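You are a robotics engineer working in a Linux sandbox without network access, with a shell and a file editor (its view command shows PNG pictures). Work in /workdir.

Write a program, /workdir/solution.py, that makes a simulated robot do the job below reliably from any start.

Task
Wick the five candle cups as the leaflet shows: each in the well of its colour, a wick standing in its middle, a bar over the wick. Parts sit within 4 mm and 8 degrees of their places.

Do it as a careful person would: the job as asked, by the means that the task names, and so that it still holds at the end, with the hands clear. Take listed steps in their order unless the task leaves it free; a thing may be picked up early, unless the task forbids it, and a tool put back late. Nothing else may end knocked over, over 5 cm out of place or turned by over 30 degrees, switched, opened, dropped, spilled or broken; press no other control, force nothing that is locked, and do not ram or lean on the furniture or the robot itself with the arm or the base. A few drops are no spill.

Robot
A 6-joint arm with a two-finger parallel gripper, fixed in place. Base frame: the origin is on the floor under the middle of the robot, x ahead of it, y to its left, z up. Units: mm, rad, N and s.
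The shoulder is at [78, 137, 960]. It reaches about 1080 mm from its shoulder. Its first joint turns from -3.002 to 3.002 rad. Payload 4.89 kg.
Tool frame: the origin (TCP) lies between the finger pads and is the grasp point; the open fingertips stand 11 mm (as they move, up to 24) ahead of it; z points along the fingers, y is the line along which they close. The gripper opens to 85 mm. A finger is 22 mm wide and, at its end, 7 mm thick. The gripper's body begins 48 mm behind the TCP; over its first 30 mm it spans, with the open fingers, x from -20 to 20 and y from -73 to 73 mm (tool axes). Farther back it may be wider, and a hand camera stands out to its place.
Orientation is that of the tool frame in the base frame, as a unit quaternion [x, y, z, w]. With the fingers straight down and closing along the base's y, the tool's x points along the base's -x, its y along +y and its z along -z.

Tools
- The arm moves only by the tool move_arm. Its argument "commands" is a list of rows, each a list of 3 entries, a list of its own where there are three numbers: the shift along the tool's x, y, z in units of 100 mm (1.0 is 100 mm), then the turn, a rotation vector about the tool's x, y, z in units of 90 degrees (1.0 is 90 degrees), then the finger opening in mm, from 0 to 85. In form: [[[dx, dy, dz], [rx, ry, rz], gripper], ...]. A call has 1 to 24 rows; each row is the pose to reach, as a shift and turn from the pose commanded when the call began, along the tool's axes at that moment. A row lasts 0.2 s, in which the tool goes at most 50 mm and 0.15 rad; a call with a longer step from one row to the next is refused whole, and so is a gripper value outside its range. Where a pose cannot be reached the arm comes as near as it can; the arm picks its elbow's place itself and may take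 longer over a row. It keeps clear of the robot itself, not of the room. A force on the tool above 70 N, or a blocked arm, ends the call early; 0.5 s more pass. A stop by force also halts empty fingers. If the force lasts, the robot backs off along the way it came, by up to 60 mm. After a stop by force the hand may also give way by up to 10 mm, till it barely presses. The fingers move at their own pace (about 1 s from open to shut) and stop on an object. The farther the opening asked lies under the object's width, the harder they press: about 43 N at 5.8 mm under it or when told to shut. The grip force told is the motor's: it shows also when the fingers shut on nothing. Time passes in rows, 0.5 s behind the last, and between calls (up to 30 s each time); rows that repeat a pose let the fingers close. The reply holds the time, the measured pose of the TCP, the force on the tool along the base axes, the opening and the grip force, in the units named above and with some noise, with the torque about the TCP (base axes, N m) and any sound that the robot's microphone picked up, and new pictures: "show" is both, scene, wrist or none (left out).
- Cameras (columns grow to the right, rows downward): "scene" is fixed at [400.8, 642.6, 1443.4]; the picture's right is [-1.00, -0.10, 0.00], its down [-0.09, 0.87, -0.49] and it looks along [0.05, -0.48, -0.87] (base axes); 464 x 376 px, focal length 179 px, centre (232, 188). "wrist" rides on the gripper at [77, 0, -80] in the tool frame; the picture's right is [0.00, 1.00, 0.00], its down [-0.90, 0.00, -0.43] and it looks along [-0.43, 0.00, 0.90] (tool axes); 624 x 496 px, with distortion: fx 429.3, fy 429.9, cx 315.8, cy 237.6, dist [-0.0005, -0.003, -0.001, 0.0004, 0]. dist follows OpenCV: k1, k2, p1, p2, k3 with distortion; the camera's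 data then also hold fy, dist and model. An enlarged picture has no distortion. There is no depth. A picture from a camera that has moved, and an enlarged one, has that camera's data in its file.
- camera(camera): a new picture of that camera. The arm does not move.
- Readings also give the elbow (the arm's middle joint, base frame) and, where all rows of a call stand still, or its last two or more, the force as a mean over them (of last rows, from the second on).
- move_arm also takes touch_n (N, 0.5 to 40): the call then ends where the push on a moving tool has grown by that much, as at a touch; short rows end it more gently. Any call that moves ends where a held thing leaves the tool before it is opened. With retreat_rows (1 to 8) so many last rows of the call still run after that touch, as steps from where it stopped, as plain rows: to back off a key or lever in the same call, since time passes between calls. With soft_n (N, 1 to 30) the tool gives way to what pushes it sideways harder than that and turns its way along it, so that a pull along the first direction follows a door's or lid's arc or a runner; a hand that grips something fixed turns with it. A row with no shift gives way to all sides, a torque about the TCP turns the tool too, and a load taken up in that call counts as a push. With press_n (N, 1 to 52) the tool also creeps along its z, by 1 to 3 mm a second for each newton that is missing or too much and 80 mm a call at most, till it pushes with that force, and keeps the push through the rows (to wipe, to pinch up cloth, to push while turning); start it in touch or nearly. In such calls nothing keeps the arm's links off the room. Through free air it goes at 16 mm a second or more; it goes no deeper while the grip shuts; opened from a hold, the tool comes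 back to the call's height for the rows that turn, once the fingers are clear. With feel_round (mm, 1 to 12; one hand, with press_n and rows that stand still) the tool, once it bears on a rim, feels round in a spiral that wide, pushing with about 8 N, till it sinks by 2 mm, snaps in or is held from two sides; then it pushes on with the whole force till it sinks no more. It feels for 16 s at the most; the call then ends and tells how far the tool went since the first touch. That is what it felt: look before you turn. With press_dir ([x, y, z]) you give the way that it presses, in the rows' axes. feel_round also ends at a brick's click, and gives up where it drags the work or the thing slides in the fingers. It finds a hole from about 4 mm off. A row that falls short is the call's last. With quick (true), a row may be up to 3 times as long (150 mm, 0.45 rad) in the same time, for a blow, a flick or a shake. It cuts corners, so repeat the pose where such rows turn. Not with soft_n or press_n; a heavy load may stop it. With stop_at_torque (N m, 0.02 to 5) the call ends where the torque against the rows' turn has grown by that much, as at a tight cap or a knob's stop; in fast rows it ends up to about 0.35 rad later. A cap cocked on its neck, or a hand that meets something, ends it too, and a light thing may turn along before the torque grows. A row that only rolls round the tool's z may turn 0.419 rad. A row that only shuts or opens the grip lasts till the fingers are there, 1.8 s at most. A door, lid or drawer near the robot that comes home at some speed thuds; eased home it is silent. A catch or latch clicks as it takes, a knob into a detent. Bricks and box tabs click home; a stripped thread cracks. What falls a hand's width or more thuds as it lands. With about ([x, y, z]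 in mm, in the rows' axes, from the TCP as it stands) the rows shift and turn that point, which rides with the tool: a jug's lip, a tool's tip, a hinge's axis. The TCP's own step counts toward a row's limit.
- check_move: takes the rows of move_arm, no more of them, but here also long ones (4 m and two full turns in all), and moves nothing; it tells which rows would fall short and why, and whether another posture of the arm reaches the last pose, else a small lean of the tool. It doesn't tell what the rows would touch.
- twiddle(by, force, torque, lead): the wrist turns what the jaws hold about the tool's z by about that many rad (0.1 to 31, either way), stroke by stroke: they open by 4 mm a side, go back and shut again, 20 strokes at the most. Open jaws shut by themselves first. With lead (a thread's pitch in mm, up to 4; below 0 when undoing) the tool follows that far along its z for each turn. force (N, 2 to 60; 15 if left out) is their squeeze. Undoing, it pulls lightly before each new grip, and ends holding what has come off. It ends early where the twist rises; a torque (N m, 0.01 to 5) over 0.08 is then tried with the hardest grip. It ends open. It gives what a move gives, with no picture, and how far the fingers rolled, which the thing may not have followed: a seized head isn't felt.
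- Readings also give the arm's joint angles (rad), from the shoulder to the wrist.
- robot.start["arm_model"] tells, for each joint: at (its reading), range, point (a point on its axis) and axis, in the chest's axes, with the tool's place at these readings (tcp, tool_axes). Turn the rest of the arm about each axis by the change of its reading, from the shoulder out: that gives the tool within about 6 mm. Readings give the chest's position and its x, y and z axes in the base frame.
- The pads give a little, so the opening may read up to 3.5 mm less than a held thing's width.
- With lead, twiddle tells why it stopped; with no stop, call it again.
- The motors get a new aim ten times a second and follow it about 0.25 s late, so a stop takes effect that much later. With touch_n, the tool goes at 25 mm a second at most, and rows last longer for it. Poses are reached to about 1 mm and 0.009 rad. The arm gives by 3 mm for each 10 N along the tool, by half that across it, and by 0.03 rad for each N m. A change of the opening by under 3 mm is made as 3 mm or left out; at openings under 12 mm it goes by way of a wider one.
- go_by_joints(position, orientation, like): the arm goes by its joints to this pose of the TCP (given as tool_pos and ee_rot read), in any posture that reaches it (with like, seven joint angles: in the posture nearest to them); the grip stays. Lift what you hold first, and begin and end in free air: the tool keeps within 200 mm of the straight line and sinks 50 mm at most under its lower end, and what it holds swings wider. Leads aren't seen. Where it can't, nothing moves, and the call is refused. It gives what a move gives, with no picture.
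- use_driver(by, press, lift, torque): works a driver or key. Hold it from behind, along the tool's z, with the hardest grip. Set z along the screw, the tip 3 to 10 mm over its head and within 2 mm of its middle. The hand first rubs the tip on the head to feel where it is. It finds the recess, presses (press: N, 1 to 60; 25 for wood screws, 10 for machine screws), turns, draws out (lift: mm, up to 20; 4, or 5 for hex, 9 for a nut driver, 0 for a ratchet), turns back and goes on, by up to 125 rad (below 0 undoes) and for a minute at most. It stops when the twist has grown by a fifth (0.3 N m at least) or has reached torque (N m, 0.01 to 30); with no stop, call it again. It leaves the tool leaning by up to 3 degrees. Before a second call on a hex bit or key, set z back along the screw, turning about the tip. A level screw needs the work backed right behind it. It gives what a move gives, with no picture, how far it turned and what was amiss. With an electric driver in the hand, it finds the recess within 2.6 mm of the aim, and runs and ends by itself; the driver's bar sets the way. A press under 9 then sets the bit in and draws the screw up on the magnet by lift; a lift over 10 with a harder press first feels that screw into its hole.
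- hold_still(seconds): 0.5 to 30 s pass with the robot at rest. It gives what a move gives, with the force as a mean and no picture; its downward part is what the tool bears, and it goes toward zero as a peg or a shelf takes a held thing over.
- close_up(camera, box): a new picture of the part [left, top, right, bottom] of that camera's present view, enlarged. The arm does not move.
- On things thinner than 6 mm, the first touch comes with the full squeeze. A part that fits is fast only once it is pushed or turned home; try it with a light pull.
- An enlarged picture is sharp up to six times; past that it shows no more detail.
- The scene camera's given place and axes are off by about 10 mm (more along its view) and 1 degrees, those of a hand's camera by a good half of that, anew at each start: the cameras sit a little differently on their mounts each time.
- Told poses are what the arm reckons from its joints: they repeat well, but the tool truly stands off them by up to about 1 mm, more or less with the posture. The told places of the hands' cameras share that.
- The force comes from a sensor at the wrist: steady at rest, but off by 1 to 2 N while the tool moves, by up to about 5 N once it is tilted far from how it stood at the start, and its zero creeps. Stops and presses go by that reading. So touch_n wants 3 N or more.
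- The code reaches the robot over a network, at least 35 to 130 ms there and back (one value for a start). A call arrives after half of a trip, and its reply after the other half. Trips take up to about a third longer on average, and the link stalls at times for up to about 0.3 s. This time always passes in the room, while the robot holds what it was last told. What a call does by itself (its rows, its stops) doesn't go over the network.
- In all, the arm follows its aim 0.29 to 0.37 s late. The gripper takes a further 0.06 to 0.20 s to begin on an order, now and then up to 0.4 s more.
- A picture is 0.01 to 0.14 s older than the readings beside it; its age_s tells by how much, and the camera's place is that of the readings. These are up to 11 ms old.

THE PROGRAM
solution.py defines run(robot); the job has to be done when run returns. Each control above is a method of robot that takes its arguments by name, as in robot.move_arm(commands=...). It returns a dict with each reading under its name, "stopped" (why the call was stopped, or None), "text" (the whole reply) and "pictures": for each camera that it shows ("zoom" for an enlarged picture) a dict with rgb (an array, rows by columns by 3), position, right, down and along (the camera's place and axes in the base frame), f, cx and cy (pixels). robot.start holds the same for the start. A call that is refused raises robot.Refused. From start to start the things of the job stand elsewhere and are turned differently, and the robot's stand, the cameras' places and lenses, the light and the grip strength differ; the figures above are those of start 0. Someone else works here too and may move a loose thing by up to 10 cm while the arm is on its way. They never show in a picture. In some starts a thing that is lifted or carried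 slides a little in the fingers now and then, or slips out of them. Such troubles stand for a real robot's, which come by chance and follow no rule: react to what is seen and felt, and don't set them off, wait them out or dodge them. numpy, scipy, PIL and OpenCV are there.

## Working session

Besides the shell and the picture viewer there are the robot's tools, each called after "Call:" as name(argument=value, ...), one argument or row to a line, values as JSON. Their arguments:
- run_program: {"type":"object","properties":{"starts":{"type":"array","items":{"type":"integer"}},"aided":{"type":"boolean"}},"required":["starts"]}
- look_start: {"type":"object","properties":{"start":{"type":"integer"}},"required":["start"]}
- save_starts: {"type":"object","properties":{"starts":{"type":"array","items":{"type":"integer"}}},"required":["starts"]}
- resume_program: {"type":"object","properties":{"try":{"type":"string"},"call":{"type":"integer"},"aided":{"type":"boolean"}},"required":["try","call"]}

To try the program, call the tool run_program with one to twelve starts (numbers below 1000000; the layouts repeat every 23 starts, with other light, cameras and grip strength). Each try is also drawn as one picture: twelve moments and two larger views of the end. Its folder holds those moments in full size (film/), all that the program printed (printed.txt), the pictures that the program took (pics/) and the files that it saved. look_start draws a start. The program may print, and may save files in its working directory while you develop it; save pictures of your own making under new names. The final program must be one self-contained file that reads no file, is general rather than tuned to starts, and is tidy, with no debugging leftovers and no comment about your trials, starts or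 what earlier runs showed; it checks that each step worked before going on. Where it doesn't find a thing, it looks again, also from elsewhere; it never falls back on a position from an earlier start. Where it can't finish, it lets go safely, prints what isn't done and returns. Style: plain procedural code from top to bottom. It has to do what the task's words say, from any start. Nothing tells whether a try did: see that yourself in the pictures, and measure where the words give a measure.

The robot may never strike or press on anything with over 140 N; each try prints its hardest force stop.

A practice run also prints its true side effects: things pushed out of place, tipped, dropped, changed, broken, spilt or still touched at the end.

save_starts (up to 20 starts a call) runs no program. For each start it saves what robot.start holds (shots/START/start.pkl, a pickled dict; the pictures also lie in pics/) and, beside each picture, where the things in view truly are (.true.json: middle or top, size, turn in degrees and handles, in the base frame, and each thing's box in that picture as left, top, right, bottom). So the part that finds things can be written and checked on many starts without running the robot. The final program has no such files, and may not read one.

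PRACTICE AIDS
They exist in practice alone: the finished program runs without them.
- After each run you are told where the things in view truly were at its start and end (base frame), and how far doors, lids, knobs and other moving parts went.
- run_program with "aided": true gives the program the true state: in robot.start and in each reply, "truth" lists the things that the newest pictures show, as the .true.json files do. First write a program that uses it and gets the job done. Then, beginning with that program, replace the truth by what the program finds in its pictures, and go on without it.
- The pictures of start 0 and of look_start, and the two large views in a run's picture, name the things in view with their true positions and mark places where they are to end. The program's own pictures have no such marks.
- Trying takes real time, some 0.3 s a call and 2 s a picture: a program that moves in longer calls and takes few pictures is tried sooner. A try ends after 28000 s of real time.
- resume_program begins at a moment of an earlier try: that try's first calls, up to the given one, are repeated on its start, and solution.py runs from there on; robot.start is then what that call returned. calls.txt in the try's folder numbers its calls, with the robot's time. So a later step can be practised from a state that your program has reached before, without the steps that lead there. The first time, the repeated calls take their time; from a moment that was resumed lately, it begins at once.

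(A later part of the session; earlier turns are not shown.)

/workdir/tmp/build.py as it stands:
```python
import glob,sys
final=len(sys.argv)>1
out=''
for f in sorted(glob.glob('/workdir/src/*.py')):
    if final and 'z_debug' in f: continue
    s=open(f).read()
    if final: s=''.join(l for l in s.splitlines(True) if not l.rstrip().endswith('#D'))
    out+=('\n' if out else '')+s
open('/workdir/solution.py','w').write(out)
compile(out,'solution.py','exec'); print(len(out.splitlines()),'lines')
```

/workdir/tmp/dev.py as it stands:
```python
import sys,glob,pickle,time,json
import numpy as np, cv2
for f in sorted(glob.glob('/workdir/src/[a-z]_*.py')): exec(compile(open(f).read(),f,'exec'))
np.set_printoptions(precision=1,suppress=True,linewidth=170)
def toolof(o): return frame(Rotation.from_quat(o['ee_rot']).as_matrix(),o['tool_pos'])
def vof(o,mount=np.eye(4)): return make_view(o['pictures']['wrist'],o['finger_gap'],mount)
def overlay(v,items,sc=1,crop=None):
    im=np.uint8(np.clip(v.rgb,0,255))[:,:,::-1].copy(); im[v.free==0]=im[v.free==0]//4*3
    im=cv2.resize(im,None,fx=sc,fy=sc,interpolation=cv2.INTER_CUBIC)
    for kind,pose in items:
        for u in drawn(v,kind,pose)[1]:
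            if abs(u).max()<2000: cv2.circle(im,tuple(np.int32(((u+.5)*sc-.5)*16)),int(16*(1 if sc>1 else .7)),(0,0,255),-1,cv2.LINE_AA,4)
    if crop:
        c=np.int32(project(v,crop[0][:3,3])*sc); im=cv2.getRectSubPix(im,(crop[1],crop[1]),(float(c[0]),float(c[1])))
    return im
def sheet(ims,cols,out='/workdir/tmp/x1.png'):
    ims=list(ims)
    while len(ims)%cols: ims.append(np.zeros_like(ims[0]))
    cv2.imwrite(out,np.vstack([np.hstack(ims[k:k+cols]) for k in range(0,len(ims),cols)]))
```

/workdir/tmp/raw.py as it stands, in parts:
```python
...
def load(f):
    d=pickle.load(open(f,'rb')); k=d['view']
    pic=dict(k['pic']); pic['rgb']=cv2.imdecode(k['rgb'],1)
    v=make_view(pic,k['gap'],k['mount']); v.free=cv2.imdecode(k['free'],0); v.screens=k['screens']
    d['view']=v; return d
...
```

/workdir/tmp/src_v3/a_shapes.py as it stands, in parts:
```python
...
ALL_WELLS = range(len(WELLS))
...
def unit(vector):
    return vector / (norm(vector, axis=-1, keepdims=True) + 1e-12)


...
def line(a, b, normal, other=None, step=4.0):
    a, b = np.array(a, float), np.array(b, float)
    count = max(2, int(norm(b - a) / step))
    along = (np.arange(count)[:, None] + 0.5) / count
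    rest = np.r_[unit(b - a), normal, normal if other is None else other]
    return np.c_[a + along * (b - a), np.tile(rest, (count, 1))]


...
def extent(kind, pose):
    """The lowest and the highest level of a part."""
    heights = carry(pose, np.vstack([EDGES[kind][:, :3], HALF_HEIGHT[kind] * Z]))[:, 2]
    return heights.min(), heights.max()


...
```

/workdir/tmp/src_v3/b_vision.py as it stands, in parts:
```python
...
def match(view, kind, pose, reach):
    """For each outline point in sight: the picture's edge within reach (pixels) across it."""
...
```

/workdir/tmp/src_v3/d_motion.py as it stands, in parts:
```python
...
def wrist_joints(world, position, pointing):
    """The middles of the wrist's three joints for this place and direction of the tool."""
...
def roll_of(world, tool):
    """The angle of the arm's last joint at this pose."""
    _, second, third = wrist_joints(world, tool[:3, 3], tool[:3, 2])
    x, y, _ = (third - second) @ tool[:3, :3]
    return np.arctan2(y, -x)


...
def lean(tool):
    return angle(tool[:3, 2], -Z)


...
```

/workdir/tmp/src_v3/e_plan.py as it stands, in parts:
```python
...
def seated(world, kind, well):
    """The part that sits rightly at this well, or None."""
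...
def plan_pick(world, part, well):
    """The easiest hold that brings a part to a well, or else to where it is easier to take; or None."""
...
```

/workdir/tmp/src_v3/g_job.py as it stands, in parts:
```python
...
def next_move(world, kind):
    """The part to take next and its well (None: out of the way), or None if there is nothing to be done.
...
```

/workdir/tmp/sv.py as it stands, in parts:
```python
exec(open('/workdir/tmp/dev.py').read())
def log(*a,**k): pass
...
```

Call:
run_program(
  starts=[42],
  aided=true,
)

```text
start 42: the program ran to its end; ended at 40 s after 701 calls; force stops 0; side effects: none; picture: runs/014_start42/film.png
truly, at the start (base frame, mm): pouring jig middle [105.0, 684.0, 762.0], turned 0.0 degrees; candle cup middle [-204.0, 600.0, 776.0], turned 97.0 degrees; tabbed wick middle [272.0, 384.0, 746.0], turned 178.0 degrees; centring bar middle [355.0, 570.0, 763.0], turned 0.0 degrees; candle cup middle [145.0, 473.0, 776.0], turned 16.0 degrees; tabbed wick middle [343.0, 466.0, 789.0], turned 173.0 degrees; centring bar middle [455.0, 570.0, 763.0], turned 0.0 degrees; candle cup middle [-283.0, 514.0, 776.0], turned -131.0 degrees; tabbed wick middle [405.0, 457.0, 789.0], turned 0.0 degrees; centring bar middle [355.0, 620.0, 763.0], turned 0.0 degrees; candle cup middle [-18.0, 567.0, 776.0], turned -88.0 degrees; tabbed wick middle [315.0, 512.0, 789.0], turned 0.0 degrees; centring bar middle [483.0, 701.0, 761.0], turned -143.0 degrees; candle cup middle [54.0, 421.0, 773.0], turned 38.0 degrees; tabbed wick middle [375.0, 512.0, 789.0], turned 0.0 degrees; centring bar middle [397.0, 680.0, 755.0], turned -80.0 degrees
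truly, at the end (base frame, mm): pouring jig middle [105.0, 684.0, 762.0], turned 0.0 degrees; candle cup middle [-204.0, 600.0, 776.0], turned 97.0 degrees; tabbed wick middle [272.0, 384.0, 746.0], turned 178.0 degrees; centring bar middle [355.0, 570.0, 763.0], turned 0.0 degrees; candle cup middle [145.0, 473.0, 776.0], turned 16.0 degrees; tabbed wick middle [343.0, 466.0, 789.0], turned 173.0 degrees; centring bar middle [455.0, 570.0, 763.0], turned 0.0 degrees; candle cup middle [-283.0, 514.0, 776.0], turned -131.0 degrees; tabbed wick middle [405.0, 457.0, 789.0], turned 0.0 degrees; centring bar middle [355.0, 620.0, 763.0], turned 0.0 degrees; candle cup middle [-18.0, 567.0, 776.0], turned -88.0 degrees; tabbed wick middle [315.0, 512.0, 789.0], turned 0.0 degrees; centring bar middle [483.0, 701.0, 761.0], turned -143.0 degrees; candle cup middle [54.0, 421.0, 773.0], turned 38.0 degrees; tabbed wick middle [375.0, 512.0, 789.0], turned 0.0 degrees; centring bar middle [397.0, 680.0, 755.0], turned -80.0 degrees
ntring bar', 'centre': [397.0, 680.0, 755.0], 'size': [66.0, 16.0, 12.0], 'yaw': -80.0, 'tilt': 0, 'foot_top_z': [749.0, 761.0]}], 'pictures': {}}
{'stopped': None, 'text': 'every row is in reach', 'every row is in reach': '', 'truth': [{'name': 'pouring jig', 'centre': [105.0, 684.0, 762.0], 'size': [370.0, 96.0, 26.0], 'yaw': 0.0, 'tilt': 0, 'foot_top_z': [749.0, 775.0]}, {'name': 'candle cup', 'centre': [-204.0, 600.0, 776.0], 'size': [52.0, 52.0, 55.0], 'yaw': 97.0, 'tilt': 0, 'foot_top_z': [749.0, 804.0]}, {'name': 'tabbed wick', 'centre': [272.0, 384.0, 746.0], 'size': [20.0, 20.0, 80.0], 'yaw': 178.0, 'tilt': 96, 'foot_top_z': [729.0, 762.0]}, {'name': 'centring bar', 'centre': [355.0, 570.0, 763.0], 'size': [66.0, 16.0, 12.0], 'yaw': 0.0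, 'tilt': 0, 'foot_top_z': [757.0, 769.0]}, {'name': 'candle cup', 'centre': [145.0, 473.0, 776.0], 'size': [52.0, 52.0, 55.0], 'yaw': 16.0, 'tilt': 0, 'foot_top_z': [749.0, 804.0]}, {'name': 'tabbed wick', 'centre': [343.0, 466.0, 789.0], 'size': [20.0, 20.0, 80.0], 'yaw': 173.0, 'tilt': 0, 'foot_top_z': [749.0, 829.0]}, {'name': 'centring bar', 'centre': [455.0, 570.0, 763.0], 'size': [66.0, 16.0, 12.0], 'yaw': 0.0, 'tilt': 0, 'foot_top_z': [757.0, 769.0]}, {'name': 'candle cup', 'centre': [-283.0, 514.0, 776.0], 'size': [52.0, 52.0, 55.0], 'yaw': -131.0, 'tilt': 0, 'foot_top_z': [749.0, 804.0]}, {'name': 'tabbed wick', 'centre': [405.0, 457.0, 789.0], 'size': [20.0, 20.0, 80.0], 'yaw': 0.0, 'tilt': 0, 'foot_top_z': [749.0, 829.0]}, {'name': 'centring bar', 'centre': [355.0, 620.0, 763.0], 'size': [66.0, 16.0, 12.0], 'yaw': 0.0, 'tilt': 0, 'foot_top_z': [757.0, 769.0]}, {'name': 'candle cup', 'centre': [-18.0, 567.0, 776.0], 'size': [52.0, 52.0, 55.0], 'yaw': -88.0, 'tilt': 0, 'foot_top_z': [749.0, 804.0]}, {'name': 'tabbed wick', 'centre': [315.0, 512.0, 789.0], 'size': [20.0, 20.0, 80.0], 'yaw': 0.0, 'tilt': 0, 'foot_top_z': [749.0, 829.0]}, {'name': 'centring bar', 'centre': [483.0, 701.0, 761.0], 'size': [66.0, 16.0, 12.0], 'yaw': -143.0, 'tilt': 12, 'foot_top_z': [749.0, 772.0]}, {'name': 'candle cup', 'centre': [54.0, 421.0, 773.0], 'size': [52.0, 52.0, 55.0], 'yaw': 38.0, 'tilt': 18, 'foot_top_z': [736.0, 811.0]}, {'name': 'tabbed wick', 'centre': [375.0, 512.0, 789.0], 'size': [20.0, 20.0, 80.0], 'yaw': 0.0, 'tilt': 0, 'foot_top_z': [749.0, 829.0]}, {'name': 'centring bar', 'centre': [397.0, 680.0, 755.0], 'size': [66.0, 16.0, 12.0], 'yaw': -80.0, 'tilt': 0, 'foot_top_z': [749.0, 761.0]}], 'pictures': {}}
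```

```bash
cd /workdir && python tmp/build.py && cat > tmp/t30.py <<'E'
exec(open('/workdir/tmp/dev.py').read())
import collections,re
sh,out=pickle.load(open('runs/014_start42/probe.pkl','rb'))
w=Record(shoulder=sh); print(sh)
print(collections.Counter(re.sub(r'[-\d.]+','N',r['text'])[:150] for _,_,r in out).most_common(12))
for g,n,r in out:
    if 'every' not in r['text']: print({k:v for k,v in r.items() if k!='truth'}); break
E
python tmp/t30.py
```

```text
1707 lines
[ 60.   -0.1 960. ]
[('every row is in reach', 470), ("would fall short: row N (row N: the arm would meet the robot's body; short by N mm and N rad; no clear posture reaches the last pose from here; it doe", 34), ("would fall short: row N, N, N (row N: the arm would meet the robot's body; short by N mm and N rad; no clear posture reaches the last pose from here; ", 25), ("would fall short: row N, N, N, N (row N: the arm would meet the robot's body; short by N mm and N rad; no clear posture reaches the last pose from her", 22), ("would fall short: row N, N, N, N, N (row N: the arm would meet the robot's body; short by N mm and N rad; no clear posture reaches the last pose from ", 20), ('would fall short: row N (row N: joint N at its end (N is at the shoulder); short by N mm and N rad; another posture of the arm reaches the last pose)', 19), ("would fall short: row N, N (row N: the arm would meet the robot's body; short by N mm and N rad; another posture of the arm reaches the last pose)", 18), ("would fall short: row N, N, N (row N: the arm would meet the robot's body; short by N mm and N rad; another posture of the arm reaches the last pose)", 17), ("would fall short: row N, N, N, N, N, N (row N: the arm would meet the robot's body; short by N mm and N rad; no clear posture reaches the last pose fr",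 17), ("would fall short: row N (row N: the arm would meet the robot's body; short by N mm and N rad; another posture of the arm reaches the last pose)", 14), ("would fall short: row N, N (row N: the arm would meet the robot's body; short by N mm and N rad; no clear posture reaches the last pose from here; it ", 11), ("would fall short: row N, N, N, N, N (row N: the arm would meet the robot's body; short by N mm and N rad; another posture of the arm reaches the last ", 10)]
{'stopped': None, 'text': "would fall short: row 4, 5, 6, 7, 8 (row 4: the arm would meet the robot's body; short by 15.0 mm and 0.052 rad; another posture of the arm reaches the last pose)", 'would fall short': "row 4, 5, 6, 7, 8 (row 4: the arm would meet the robot's body; short by 15.0 mm and 0.052 rad; another posture of the arm reaches the last pose)"}
```

```bash
cd /workdir && cat > tmp/t30.py <<'E'
exec(open('/workdir/tmp/dev.py').read())
import collections,re
sh,out=pickle.load(open('runs/014_start42/probe.pkl','rb'))
w=Record(shoulder=sh)
im=np.full((900,1500,3),255,np.uint8)
rows=[]
for g,n,r in out:
    t=r['text']; m=re.match(r'would fall short: row ([\d, ]+) \(row \d+: ([^;]*)',t)
    last= m and str(n) in m.group(1).replace(' ','').split(',')
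    why= 0 if not m else (1 if 'body' in m.group(2) else 2)
    if m and not last: why=3
    f,s,th=wrist_joints(w,g[:3,3],g[:3,2])
    rows.append((why,f-sh,s-sh,th-sh,g,m.group(2) if m else ''))
    col=[(0,160,0),(0,0,255),(255,0,0),(0,200,255)][why]
    for k,p in enumerate((f-sh,s-sh,th-sh)):
        cv2.circle(im,(int(k*500+np.hypot(p[0],p[1])),int(400-p[2])),3,col,-1)
        cv2.circle(im,(int(k*500+250+p[0]/2),int(800-p[1]/2)),2,col,-1)
for k in range(3):
    for x in range(0,500,100): cv2.line(im,(k*500+x,0),(k*500+x,560),(200,200,200) if x else (0,0,0))
    cv2.circle(im,(k*500+250,800),4,(0,0,0))
for z in range(-100,401,100): cv2.line(im,(0,400-z),(1500,400-z),(200,200,200) if z else (0,0,0))
cv2.imwrite('tmp/x1.png',im)
print(collections.Counter((r[0],r[5]) for r in rows))
E
python tmp/t30.py
```

```text
Counter({(0, ''): 470, (1, "the arm would meet the robot's body"): 201, (2, 'joint 6 at its end (1 is at the shoulder)'): 29})
```

View /workdir/tmp/x1.png

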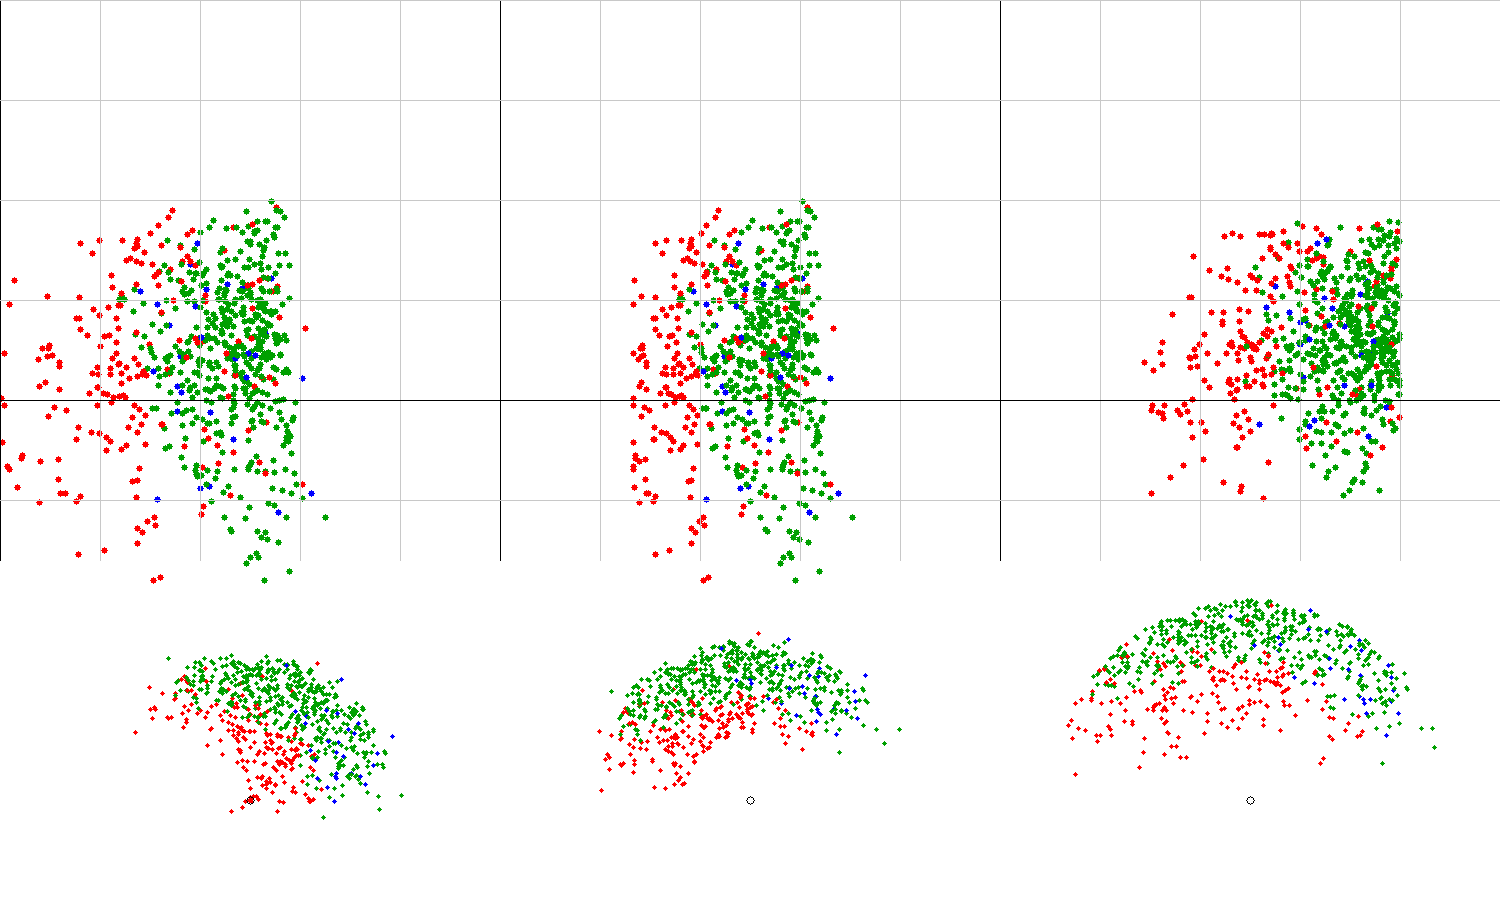

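```bash
cd /workdir && cat >> tmp/t30.py <<'E'
for why,f,s,th,g,_ in sorted(rows,key=lambda r:r[0]):
    if why and np.hypot(*f[:2])>185:
        print(why,'r1 %3.0f z1 %4.0f rt %3.0f'%(np.hypot(*f[:2]),f[2],norm((g[:3,3]-sh)[:2])),'lean %2.0f'%lean(g),'inward %.2f'%(-unit((g[:3,3]-sh)*(1,1,0))@g[:3,2]),'roll %.2f'%roll_of(w,g),g[:3,3].round())
E
python tmp/t30.py | cut -c1-110 | awk 'NR<75'
```

```text
Counter({(0, ''): 470, (1, "the arm would meet the robot's body"): 201, (2, 'joint 6 at its end (1 is at the s
1 r1 202 z1   58 rt 473 lean 43 inward -0.66 roll -0.87 [-329.  270.  895.]
1 r1 267 z1  -22 rt 369 lean 43 inward -0.06 roll 1.66 [-183.  278.  761.]
1 r1 277 z1  192 rt 333 lean 16 inward 0.27 roll -1.47 [-137.  268.  896.]
1 r1 267 z1  121 rt 397 lean  3 inward -0.03 roll -0.51 [-242.  257.  840.]
1 r1 252 z1   91 rt 421 lean 14 inward -0.20 roll -2.75 [-275.  254.  839.]
1 r1 233 z1  -52 rt 368 lean 45 inward -0.21 roll 0.99 [-176.  282.  756.]
1 r1 205 z1   99 rt 437 lean 28 inward -0.47 roll -1.49 [-288.  264.  889.]
1 r1 234 z1  173 rt 345 lean  9 inward 0.05 roll -1.60 [-64. 322. 893.]
1 r1 205 z1  104 rt 361 lean 18 inward -0.14 roll -2.36 [-195.  256.  830.]
1 r1 218 z1  -64 rt 412 lean 59 inward -0.56 roll 0.83 [-163.  346.  842.]
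1 r1 230 z1  -95 rt 473 lean 49 inward -0.66 roll 2.47 [-318.  285.  780.]
1 r1 252 z1  115 rt 359 lean 30 inward -0.01 roll 0.49 [-163.  281.  869.]
1 r1 203 z1 -106 rt 488 lean 49 inward -0.75 roll 2.64 [-302.  327.  765.]
1 r1 224 z1  150 rt 350 lean  1 inward 0.01 roll -0.87 [-138.  288.  866.]
1 r1 205 z1  -30 rt 438 lean 40 inward -0.56 roll 1.36 [-271.  286.  807.]
1 r1 192 z1  170 rt 292 lean 15 inward 0.10 roll -1.68 [  5. 286. 891.]
1 r1 190 z1  138 rt 348 lean 10 inward -0.12 roll 1.82 [-93. 313. 865.]
1 r1 225 z1   28 rt 456 lean 29 inward -0.48 roll 1.40 [-296.  284.  825.]
1 r1 195 z1  134 rt 319 lean  4 inward 0.02 roll -0.17 [-97. 278. 854.]
1 r1 277 z1  114 rt 445 lean 20 inward -0.22 roll 0.94 [-226.  340.  873.]
1 r1 217 z1  -45 rt 467 lean 36 inward -0.58 roll -2.40 [-321.  270.  777.]
1 r1 247 z1  114 rt 399 lean 31 inward -0.20 roll 0.05 [-147.  340.  891.]
1 r1 203 z1  -67 rt 444 lean 55 inward -0.69 roll -2.43 [-207.  354.  833.]
1 r1 195 z1   61 rt 367 lean 13 inward -0.19 roll -2.59 [-201.  258.  808.]
1 r1 248 z1  -31 rt 333 lean 67 inward -0.14 roll -1.42 [180. 310. 809.]
1 r1 254 z1   14 rt 391 lean 37 inward -0.17 roll 1.73 [-234.  257.  801.]
1 r1 239 z1   59 rt 454 lean 24 inward -0.40 roll -1.05 [-293.  286.  832.]
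1 r1 187 z1  144 rt 308 lean  2 inward 0.04 roll 0.36 [-109.  257.  860.]
1 r1 269 z1   23 rt 373 lean 34 inward -0.02 roll -0.69 [-216.  251.  784.]
1 r1 259 z1  -62 rt 383 lean 66 inward -0.27 roll -1.94 [-82. 356. 814.]
1 r1 271 z1  109 rt 462 lean 18 inward -0.29 roll 1.51 [-302.  287.  862.]
1 r1 260 z1  119 rt 401 lean  5 inward -0.07 roll -1.60 [-216.  292.  844.]
1 r1 198 z1   57 rt 325 lean 56 inward -0.25 roll 1.54 [-108.  279.  897.]
1 r1 229 z1    3 rt 333 lean 31 inward -0.00 roll -2.63 [-137.  269.  758.]
1 r1 302 z1  -85 rt 536 lean 45 inward -0.60 roll -1.87 [-341.  355.  771.]
1 r1 280 z1   83 rt 513 lean 30 inward -0.50 roll -2.23 [-326.  338.  880.]
1 r1 201 z1 -115 rt 410 lean 52 inward -0.56 roll -2.44 [-200.  318.  762.]
1 r1 276 z1   16 rt 481 lean 23 inward -0.37 roll 1.66 [-336.  273.  792.]
1 r1 306 z1   71 rt 331 lean 58 inward 0.01 roll 2.74 [-81. 299. 825.]
1 r1 235 z1   24 rt 331 lean 64 inward -0.17 roll -2.00 [253. 269. 866.]
1 r1 261 z1   23 rt 478 lean 32 inward -0.46 roll 0.54 [-345.  254.  827.]
1 r1 187 z1  165 rt 335 lean  4 inward -0.08 roll 2.28 [-121.  282.  891.]
1 r1 265 z1  -74 rt 465 lean 64 inward -0.62 roll 0.78 [-321.  265.  859.]
1 r1 253 z1  175 rt 375 lean  2 inward 0.01 roll -2.07 [-179.  289.  894.]
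1 r1 209 z1  -38 rt 315 lean 62 inward -0.21 roll -1.91 [118. 310. 806.]
1 r1 187 z1   43 rt 404 lean 28 inward -0.43 roll 0.19 [-225.  287.  836.]
1 r1 251 z1   61 rt 464 lean 24 inward -0.39 roll 0.38 [-324.  261.  831.]
1 r1 227 z1   46 rt 464 lean 40 inward -0.57 roll -0.03 [-322.  264.  882.]
2 r1 234 z1  -40 rt 511 lean 53 inward -0.73 roll 2.47 [430. 352. 828.]
2 r1 303 z1   21 rt 545 lean 46 inward -0.64 roll 2.87 [324. 476. 882.]
2 r1 190 z1  135 rt 351 lean 15 inward -0.15 roll 2.71 [181. 329. 882.]
2 r1 209 z1  -87 rt 478 lean 43 inward -0.68 roll 2.36 [438. 293. 761.]
2 r1 242 z1  112 rt 394 lean  8 inward -0.11 roll 2.55 [258. 341. 839.]
2 r1 265 z1   66 rt 474 lean 29 inward -0.38 roll 2.64 [254. 432. 834.]
2 r1 236 z1   42 rt 470 lean 52 inward -0.56 roll 2.54 [ 36. 470. 856.]
2 r1 256 z1   44 rt 519 lean 41 inward -0.66 roll 2.67 [463. 327. 884.]
2 r1 311 z1  -93 rt 569 lean 60 inward -0.79 roll 2.66 [545. 297. 831.]
2 r1 272 z1  122 rt 337 lean 48 inward -0.04 roll 2.80 [177. 316. 858.]
2 r1 227 z1  115 rt 339 lean 37 inward -0.11 roll 1.96 [231. 293. 841.]
2 r1 202 z1   62 rt 351 lean  8 inward -0.09 roll 2.71 [144. 341. 794.]
2 r1 249 z1   47 rt 374 lean  2 inward -0.00 roll 2.74 [275. 306. 764.]
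2 r1 247 z1   23 rt 412 lean 29 inward -0.23 roll 2.45 [119. 408. 763.]
2 r1 279 z1 -113 rt 535 lean 50 inward -0.72 roll 2.86 [103. 533. 769.]
2 r1 200 z1  -88 rt 406 lean 48 inward -0.52 roll 2.68 [241. 363. 772.]
2 r1 196 z1   93 rt 327 lean 12 inward -0.03 roll 2.21 [262. 257. 825.]
2 r1 206 z1  111 rt 317 lean 16 inward 0.03 roll 2.12 [218. 275. 819.]
2 r1 210 z1  -12 rt 477 lean 47 inward -0.71 roll 2.73 [365. 367. 855.]
2 r1 198 z1  156 rt 337 lean  3 inward -0.04 roll 2.17 [264. 268. 879.]
```

```bash
cd /workdir && grep -v ' stock \|in cup\|   well' runs/013_start45/log.txt | cut -c1-170 | grep -B6 -A3 TROUBLE | head -70; python - <<'E'
import cv2,numpy as np,glob
fs=['runs/013_start63/d0169_target_wick.jpg','runs/013_start63/d0169_hold_bar.jpg']+sorted(glob.glob('runs/013_start45/*target_wick.jpg'))[-3:-1]
print(fs)
ims=[cv2.imread(f) for f in fs]
cv2.imwrite('tmp/x1.png',np.vstack([np.hstack(ims[:2]),np.hstack(ims[2:])]))
E
```

```text
 123   358s   put missed 0.5 off [-0.4  0.7] force [0.4, 0.8, 1.5] stopped in row 3: the force on the tool 
 125   362s     left bar mark 0.70 d [ 0.2  0.7 -0. ] rot [ 0.  -0.   0.1] 
 125   362s pick bar [738.7 664.1 762.1] tilt 1 -> well 2 2 cost 12 grip 16/34 lean 15
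 127   369s     pick bar mark 0.62 d [ 0.6 -0.6  0. ] rot [-0.6  0.2 -0. ] 
 129   373s   grip missed -0.0 gap 15.9 force 18 None
 130   373s STOP stopped in row 5: the held thing left the tool; the commanded pose is now the measured one [730.5, 663.0, 892.1] 9.2
 130   374s TROUBLE [729.8 662.8 891.9] stopped in row 5: the held thing left the tool; the commanded pose is now the measured one
 135   384s parts: b(738,613,762 t0 0.72) c0(245,738,789 t0 0.76) c1(317,737,789 t0 0.83) c2(389,737,789 t0 0.74) c3(460,737,789 t0 0.79) c4(533,736,789 t0 0.78) w(245,73
 135   384s pick bar [735.6 659.  768.6] tilt 89 -> well 2 2 cost 66 grip 66/84 lean 64
 137   398s     pick bar mark 0.77 d [0.5 0.1 0.2] rot [ 0.6 -0.1  0.2] 
--
 149   436s     hold bar mark 0.78 d [-0.3 -0.1 -0.6] rot [-4.2 -0.4  0.3] 
 155   449s parts: b(737,613,762 t1 0.69) c0(245,738,789 t0 0.76) c1(317,737,789 t0 0.83) c2(389,737,789 t0 0.74) c3(460,737,789 t0 0.79) c4(533,736,789 t0 0.78) w(245,73
 155   449s pick bar [737.8 613.7 762.3] tilt 1 -> well 3 3 cost 7 grip 16/34 lean 15
 156   454s     pick bar mark 0.65 d [ 1.  -0.6  0.1] rot [-1.7  0.7  0.6] 
 158   457s   grip missed -0.0 gap 15.9 force 22 None
 159   457s STOP stopped in row 4: the held thing left the tool; the commanded pose is now the measured one [733.0, 615.7, 892.3] 8.0
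 159   458s TROUBLE [732.2 615.2 892.3] stopped in row 4: the held thing left the tool; the commanded pose is now the measured one
 164   467s parts: c0(245,738,789 t0 0.76) c1(317,737,789 t0 0.83) c2(389,737,789 t0 0.74) c3(460,737,789 t0 0.79) c4(533,736,789 t0 0.78) w(245,739,808 t0 0.79) w(317,73
 164   467s pick bar [734.  612.8 762.4] tilt 3 -> well 3 3 cost 10 grip 66/84 lean 18
 165   476s     pick bar mark 0.85 d [ 0.7 -0.1  0.3] rot [ 3.  -0.  -0.2] 
--
 172   492s pick bar [476.4 546.9 756.9] tilt 90 -> well 4 4 cost 63 grip 66/84 lean 45
 174   502s     pick bar mark 0.77 d [-0.4  0.2  0.2] rot [-1.6  0.4 -0.3] 
 176   506s   grip missed -0.0 gap 66.0 force 17 None
 177   512s     hold bar mark 0.95 d [ 0.   0.1 -1.7] rot [-3.2 -1.5 -0.1] 
 177   512s     target cup mark 0.77 d [ 0.4 -0.5  0. ] rot [ 0. -0. -0.] 
 177   512s     target wick mark 0.00 d [-3.7 -4.3  0. ] rot [-0. -0.  0.] 
 177   512s TROUBLE [519.3 705.1 883.3] the place for the bar isn't as it was
 182   525s parts: c0(245,738,789 t0 0.76) c1(317,737,789 t0 0.83) c2(389,737,789 t0 0.74) c3(460,737,789 t0 0.79) c4(533,736,789 t0 0.78) w(245,739,808 t0 0.79) w(317,73
 182   525s INSPECT 4
 185   535s parts: c0(245,738,789 t0 0.76) c1(317,737,789 t0 0.83) c2(389,737,789 t0 0.74) c3(460,737,789 t0 0.79) c4(533,736,789 t0 0.75) w(245,739,808 t0 0.79) w(317,73
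 186   540s     hold bar mark 0.95 d [-0.   0.1  0.5] rot [-0.4 -0.7  0. ] 
 186   540s     target cup mark 0.69 d [ 0.2 -0.8  0. ] rot [ 0. -0. -0.] 
 186   540s     target wick mark 0.00 d [-2.3 -3.2 -0. ] rot [ 0.  -0.   0.4] 
 186   540s TROUBLE [519.7 705.2 886.2] the place for the bar isn't as it was
 190   552s parts: c0(245,738,789 t0 0.76) c1(317,737,789 t0 0.83) c2(389,737,789 t0 0.74) c3(460,737,789 t0 0.79) c4(533,736,789 t0 0.75) w(245,739,808 t0 0.79) w(317,73
 190   552s INSPECT 4
 193   569s parts: c0(245,738,789 t0 0.76) c1(317,737,789 t0 0.83) c2(389,737,789 t0 0.74) c3(460,737,789 t0 0.79) c4(533,736,789 t0 0.75) w(245,739,808 t0 0.79) w(317,73
['runs/013_start63/d0169_target_wick.jpg', 'runs/013_start63/d0169_hold_bar.jpg', 'runs/013_start45/d0177_target_wick.jpg', 'runs/013_start45/d0186_target_wick.jpg']
```

View /workdir/tmp/x1.png

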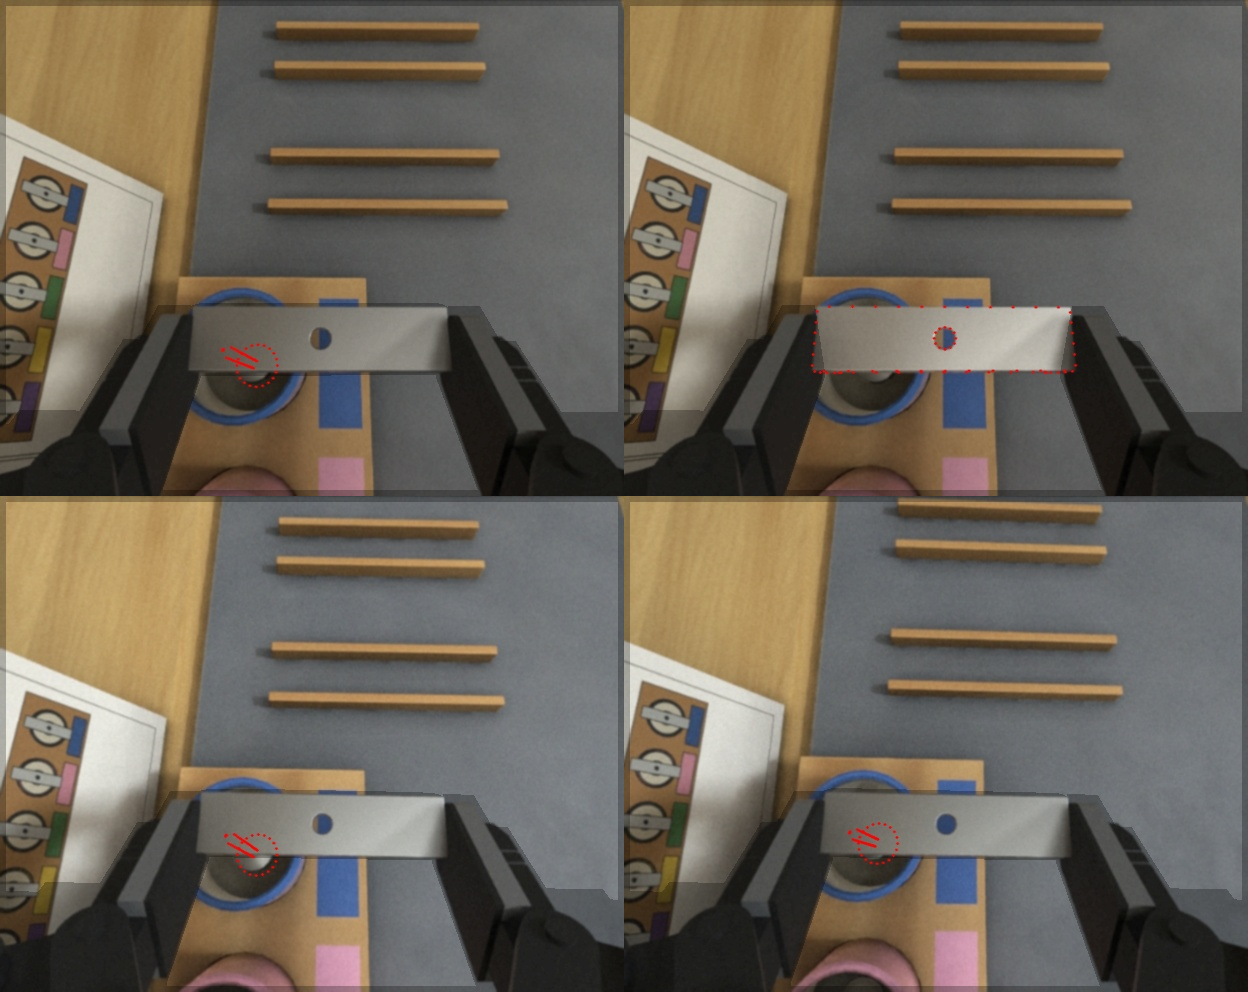

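```bash
cd /workdir && cat > tmp/t31.py <<'E'
exec(open('/workdir/tmp/dev.py').read())
for f in sys.argv[1:]:
    w=Record(**pickle.load(open(f,'rb')))
    for p in w.parts:
        if not any(seated(w,p.kind,k) is p for k in ALL_WELLS): print(p.kind,p.pose[:3,3],'z axis',p.pose[:3,2].round(2)*10,'x axis',p.pose[:3,0].round(2)*10,'mark %.2f'%p.mark,'extent',np.round(extent(p.kind,p.pose),1), 'board',w.board[2,3].round(1),p.failures)
    c=next_move(w,'bar'); t=time.time(); pl=plan_pick(w,*c); print(f,c[0].pose[:3,3],c[1],pl and (pl.cost,pl.hold.width,pl.well),'%.1fs'%(time.time()-t))
E
ls runs/013_start63/s*.pkl | tr '\n' ' '; python tmp/t31.py runs/013_start63/s0134.pkl runs/013_start63/s0165.pkl runs/013_start63/s0193.pkl runs/013_start63/s0197.pkl
```

```text
runs/013_start63/s0016.pkl runs/013_start63/s0060.pkl runs/013_start63/s0109.pkl runs/013_start63/s0114.pkl runs/013_start63/s0134.pkl runs/013_start63/s0165.pkl runs/013_start63/s0174.pkl runs/013_start63/s0177.pkl runs/013_start63/s0183.pkl runs/013_start63/s0186.pkl runs/013_start63/s0193.pkl runs/013_start63/s0197.pkl runs/013_start63/s0210.pkl bar [683.2 541.8 760.8] z axis [-2.2 -1.4  9.6] x axis [-9.7  1.8 -1.9] mark 0.64 extent [747.4 774.2] board 749.2 0
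bar [652.9 703.4 755. ] z axis [-0.   0.1 10. ] x axis [ 9.7  2.3 -0. ] mark 0.66 extent [749.  761.1] board 749.2 0
bar [704.5 608.9 761.7] z axis [-0. -0. 10.] x axis [10.  -0.1  0. ] mark 0.75 extent [755.6 767.8] board 749.2 0
bar [593.  828.2 752.9] z axis [10.   0.5 -0. ] x axis [-0.5  9.8 -1.8] mark 0.51 extent [739.1 766.7] board 749.2 0
bar [443.7 490.1 756.6] z axis [10. -0.  0.] x axis [ 0. 10.  0.] mark 0.74 extent [748.5 764.7] board 749.2 1
runs/013_start63/s0134.pkl [704.5 608.9 761.7] 1 (np.float64(6.804402578068962), 16, 1) 0.1s
bar [590.4 832.1 755.7] z axis [10.   0.8 -0.3] x axis [-0.8  9.8 -1.6] mark 0.51 extent [742.5 769. ] board 749.2 1
bar [443.7 490.1 756.6] z axis [10. -0.  0.] x axis [ 0. 10.  0.] mark 0.74 extent [748.5 764.7] board 749.2 1
runs/013_start63/s0165.pkl [443.7 490.1 756.6] 4 (np.float64(61.343416873391035), 66, 4) 1.2s
bar [591.5 830.3 750.5] z axis [10.   0.7 -0.2] x axis [-0.7  9.8 -1.8] mark 0.56 extent [736.7 764.3] board 749.2 1
bar [444.1 494.4 754.4] z axis [-0.1 -1.9  9.8] x axis [10.  -0.   0.1] mark 0.78 extent [746.8 762. ] board 749.2 4
runs/013_start63/s0193.pkl [591.5 830.3 750.5] 4 None 5.0s
bar [444.1 494.4 754.4] z axis [-0.1 -1.9  9.8] x axis [10.  -0.   0.1] mark 0.78 extent [746.8 762. ] board 749.2 4
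runs/013_start63/s0197.pkl [444.1 494.4 754.4] 4 (np.float64(2.02499827403671), 16, 4) 0.0s
```

View /workdir/runs/013_start63/d0114_stock.jpg

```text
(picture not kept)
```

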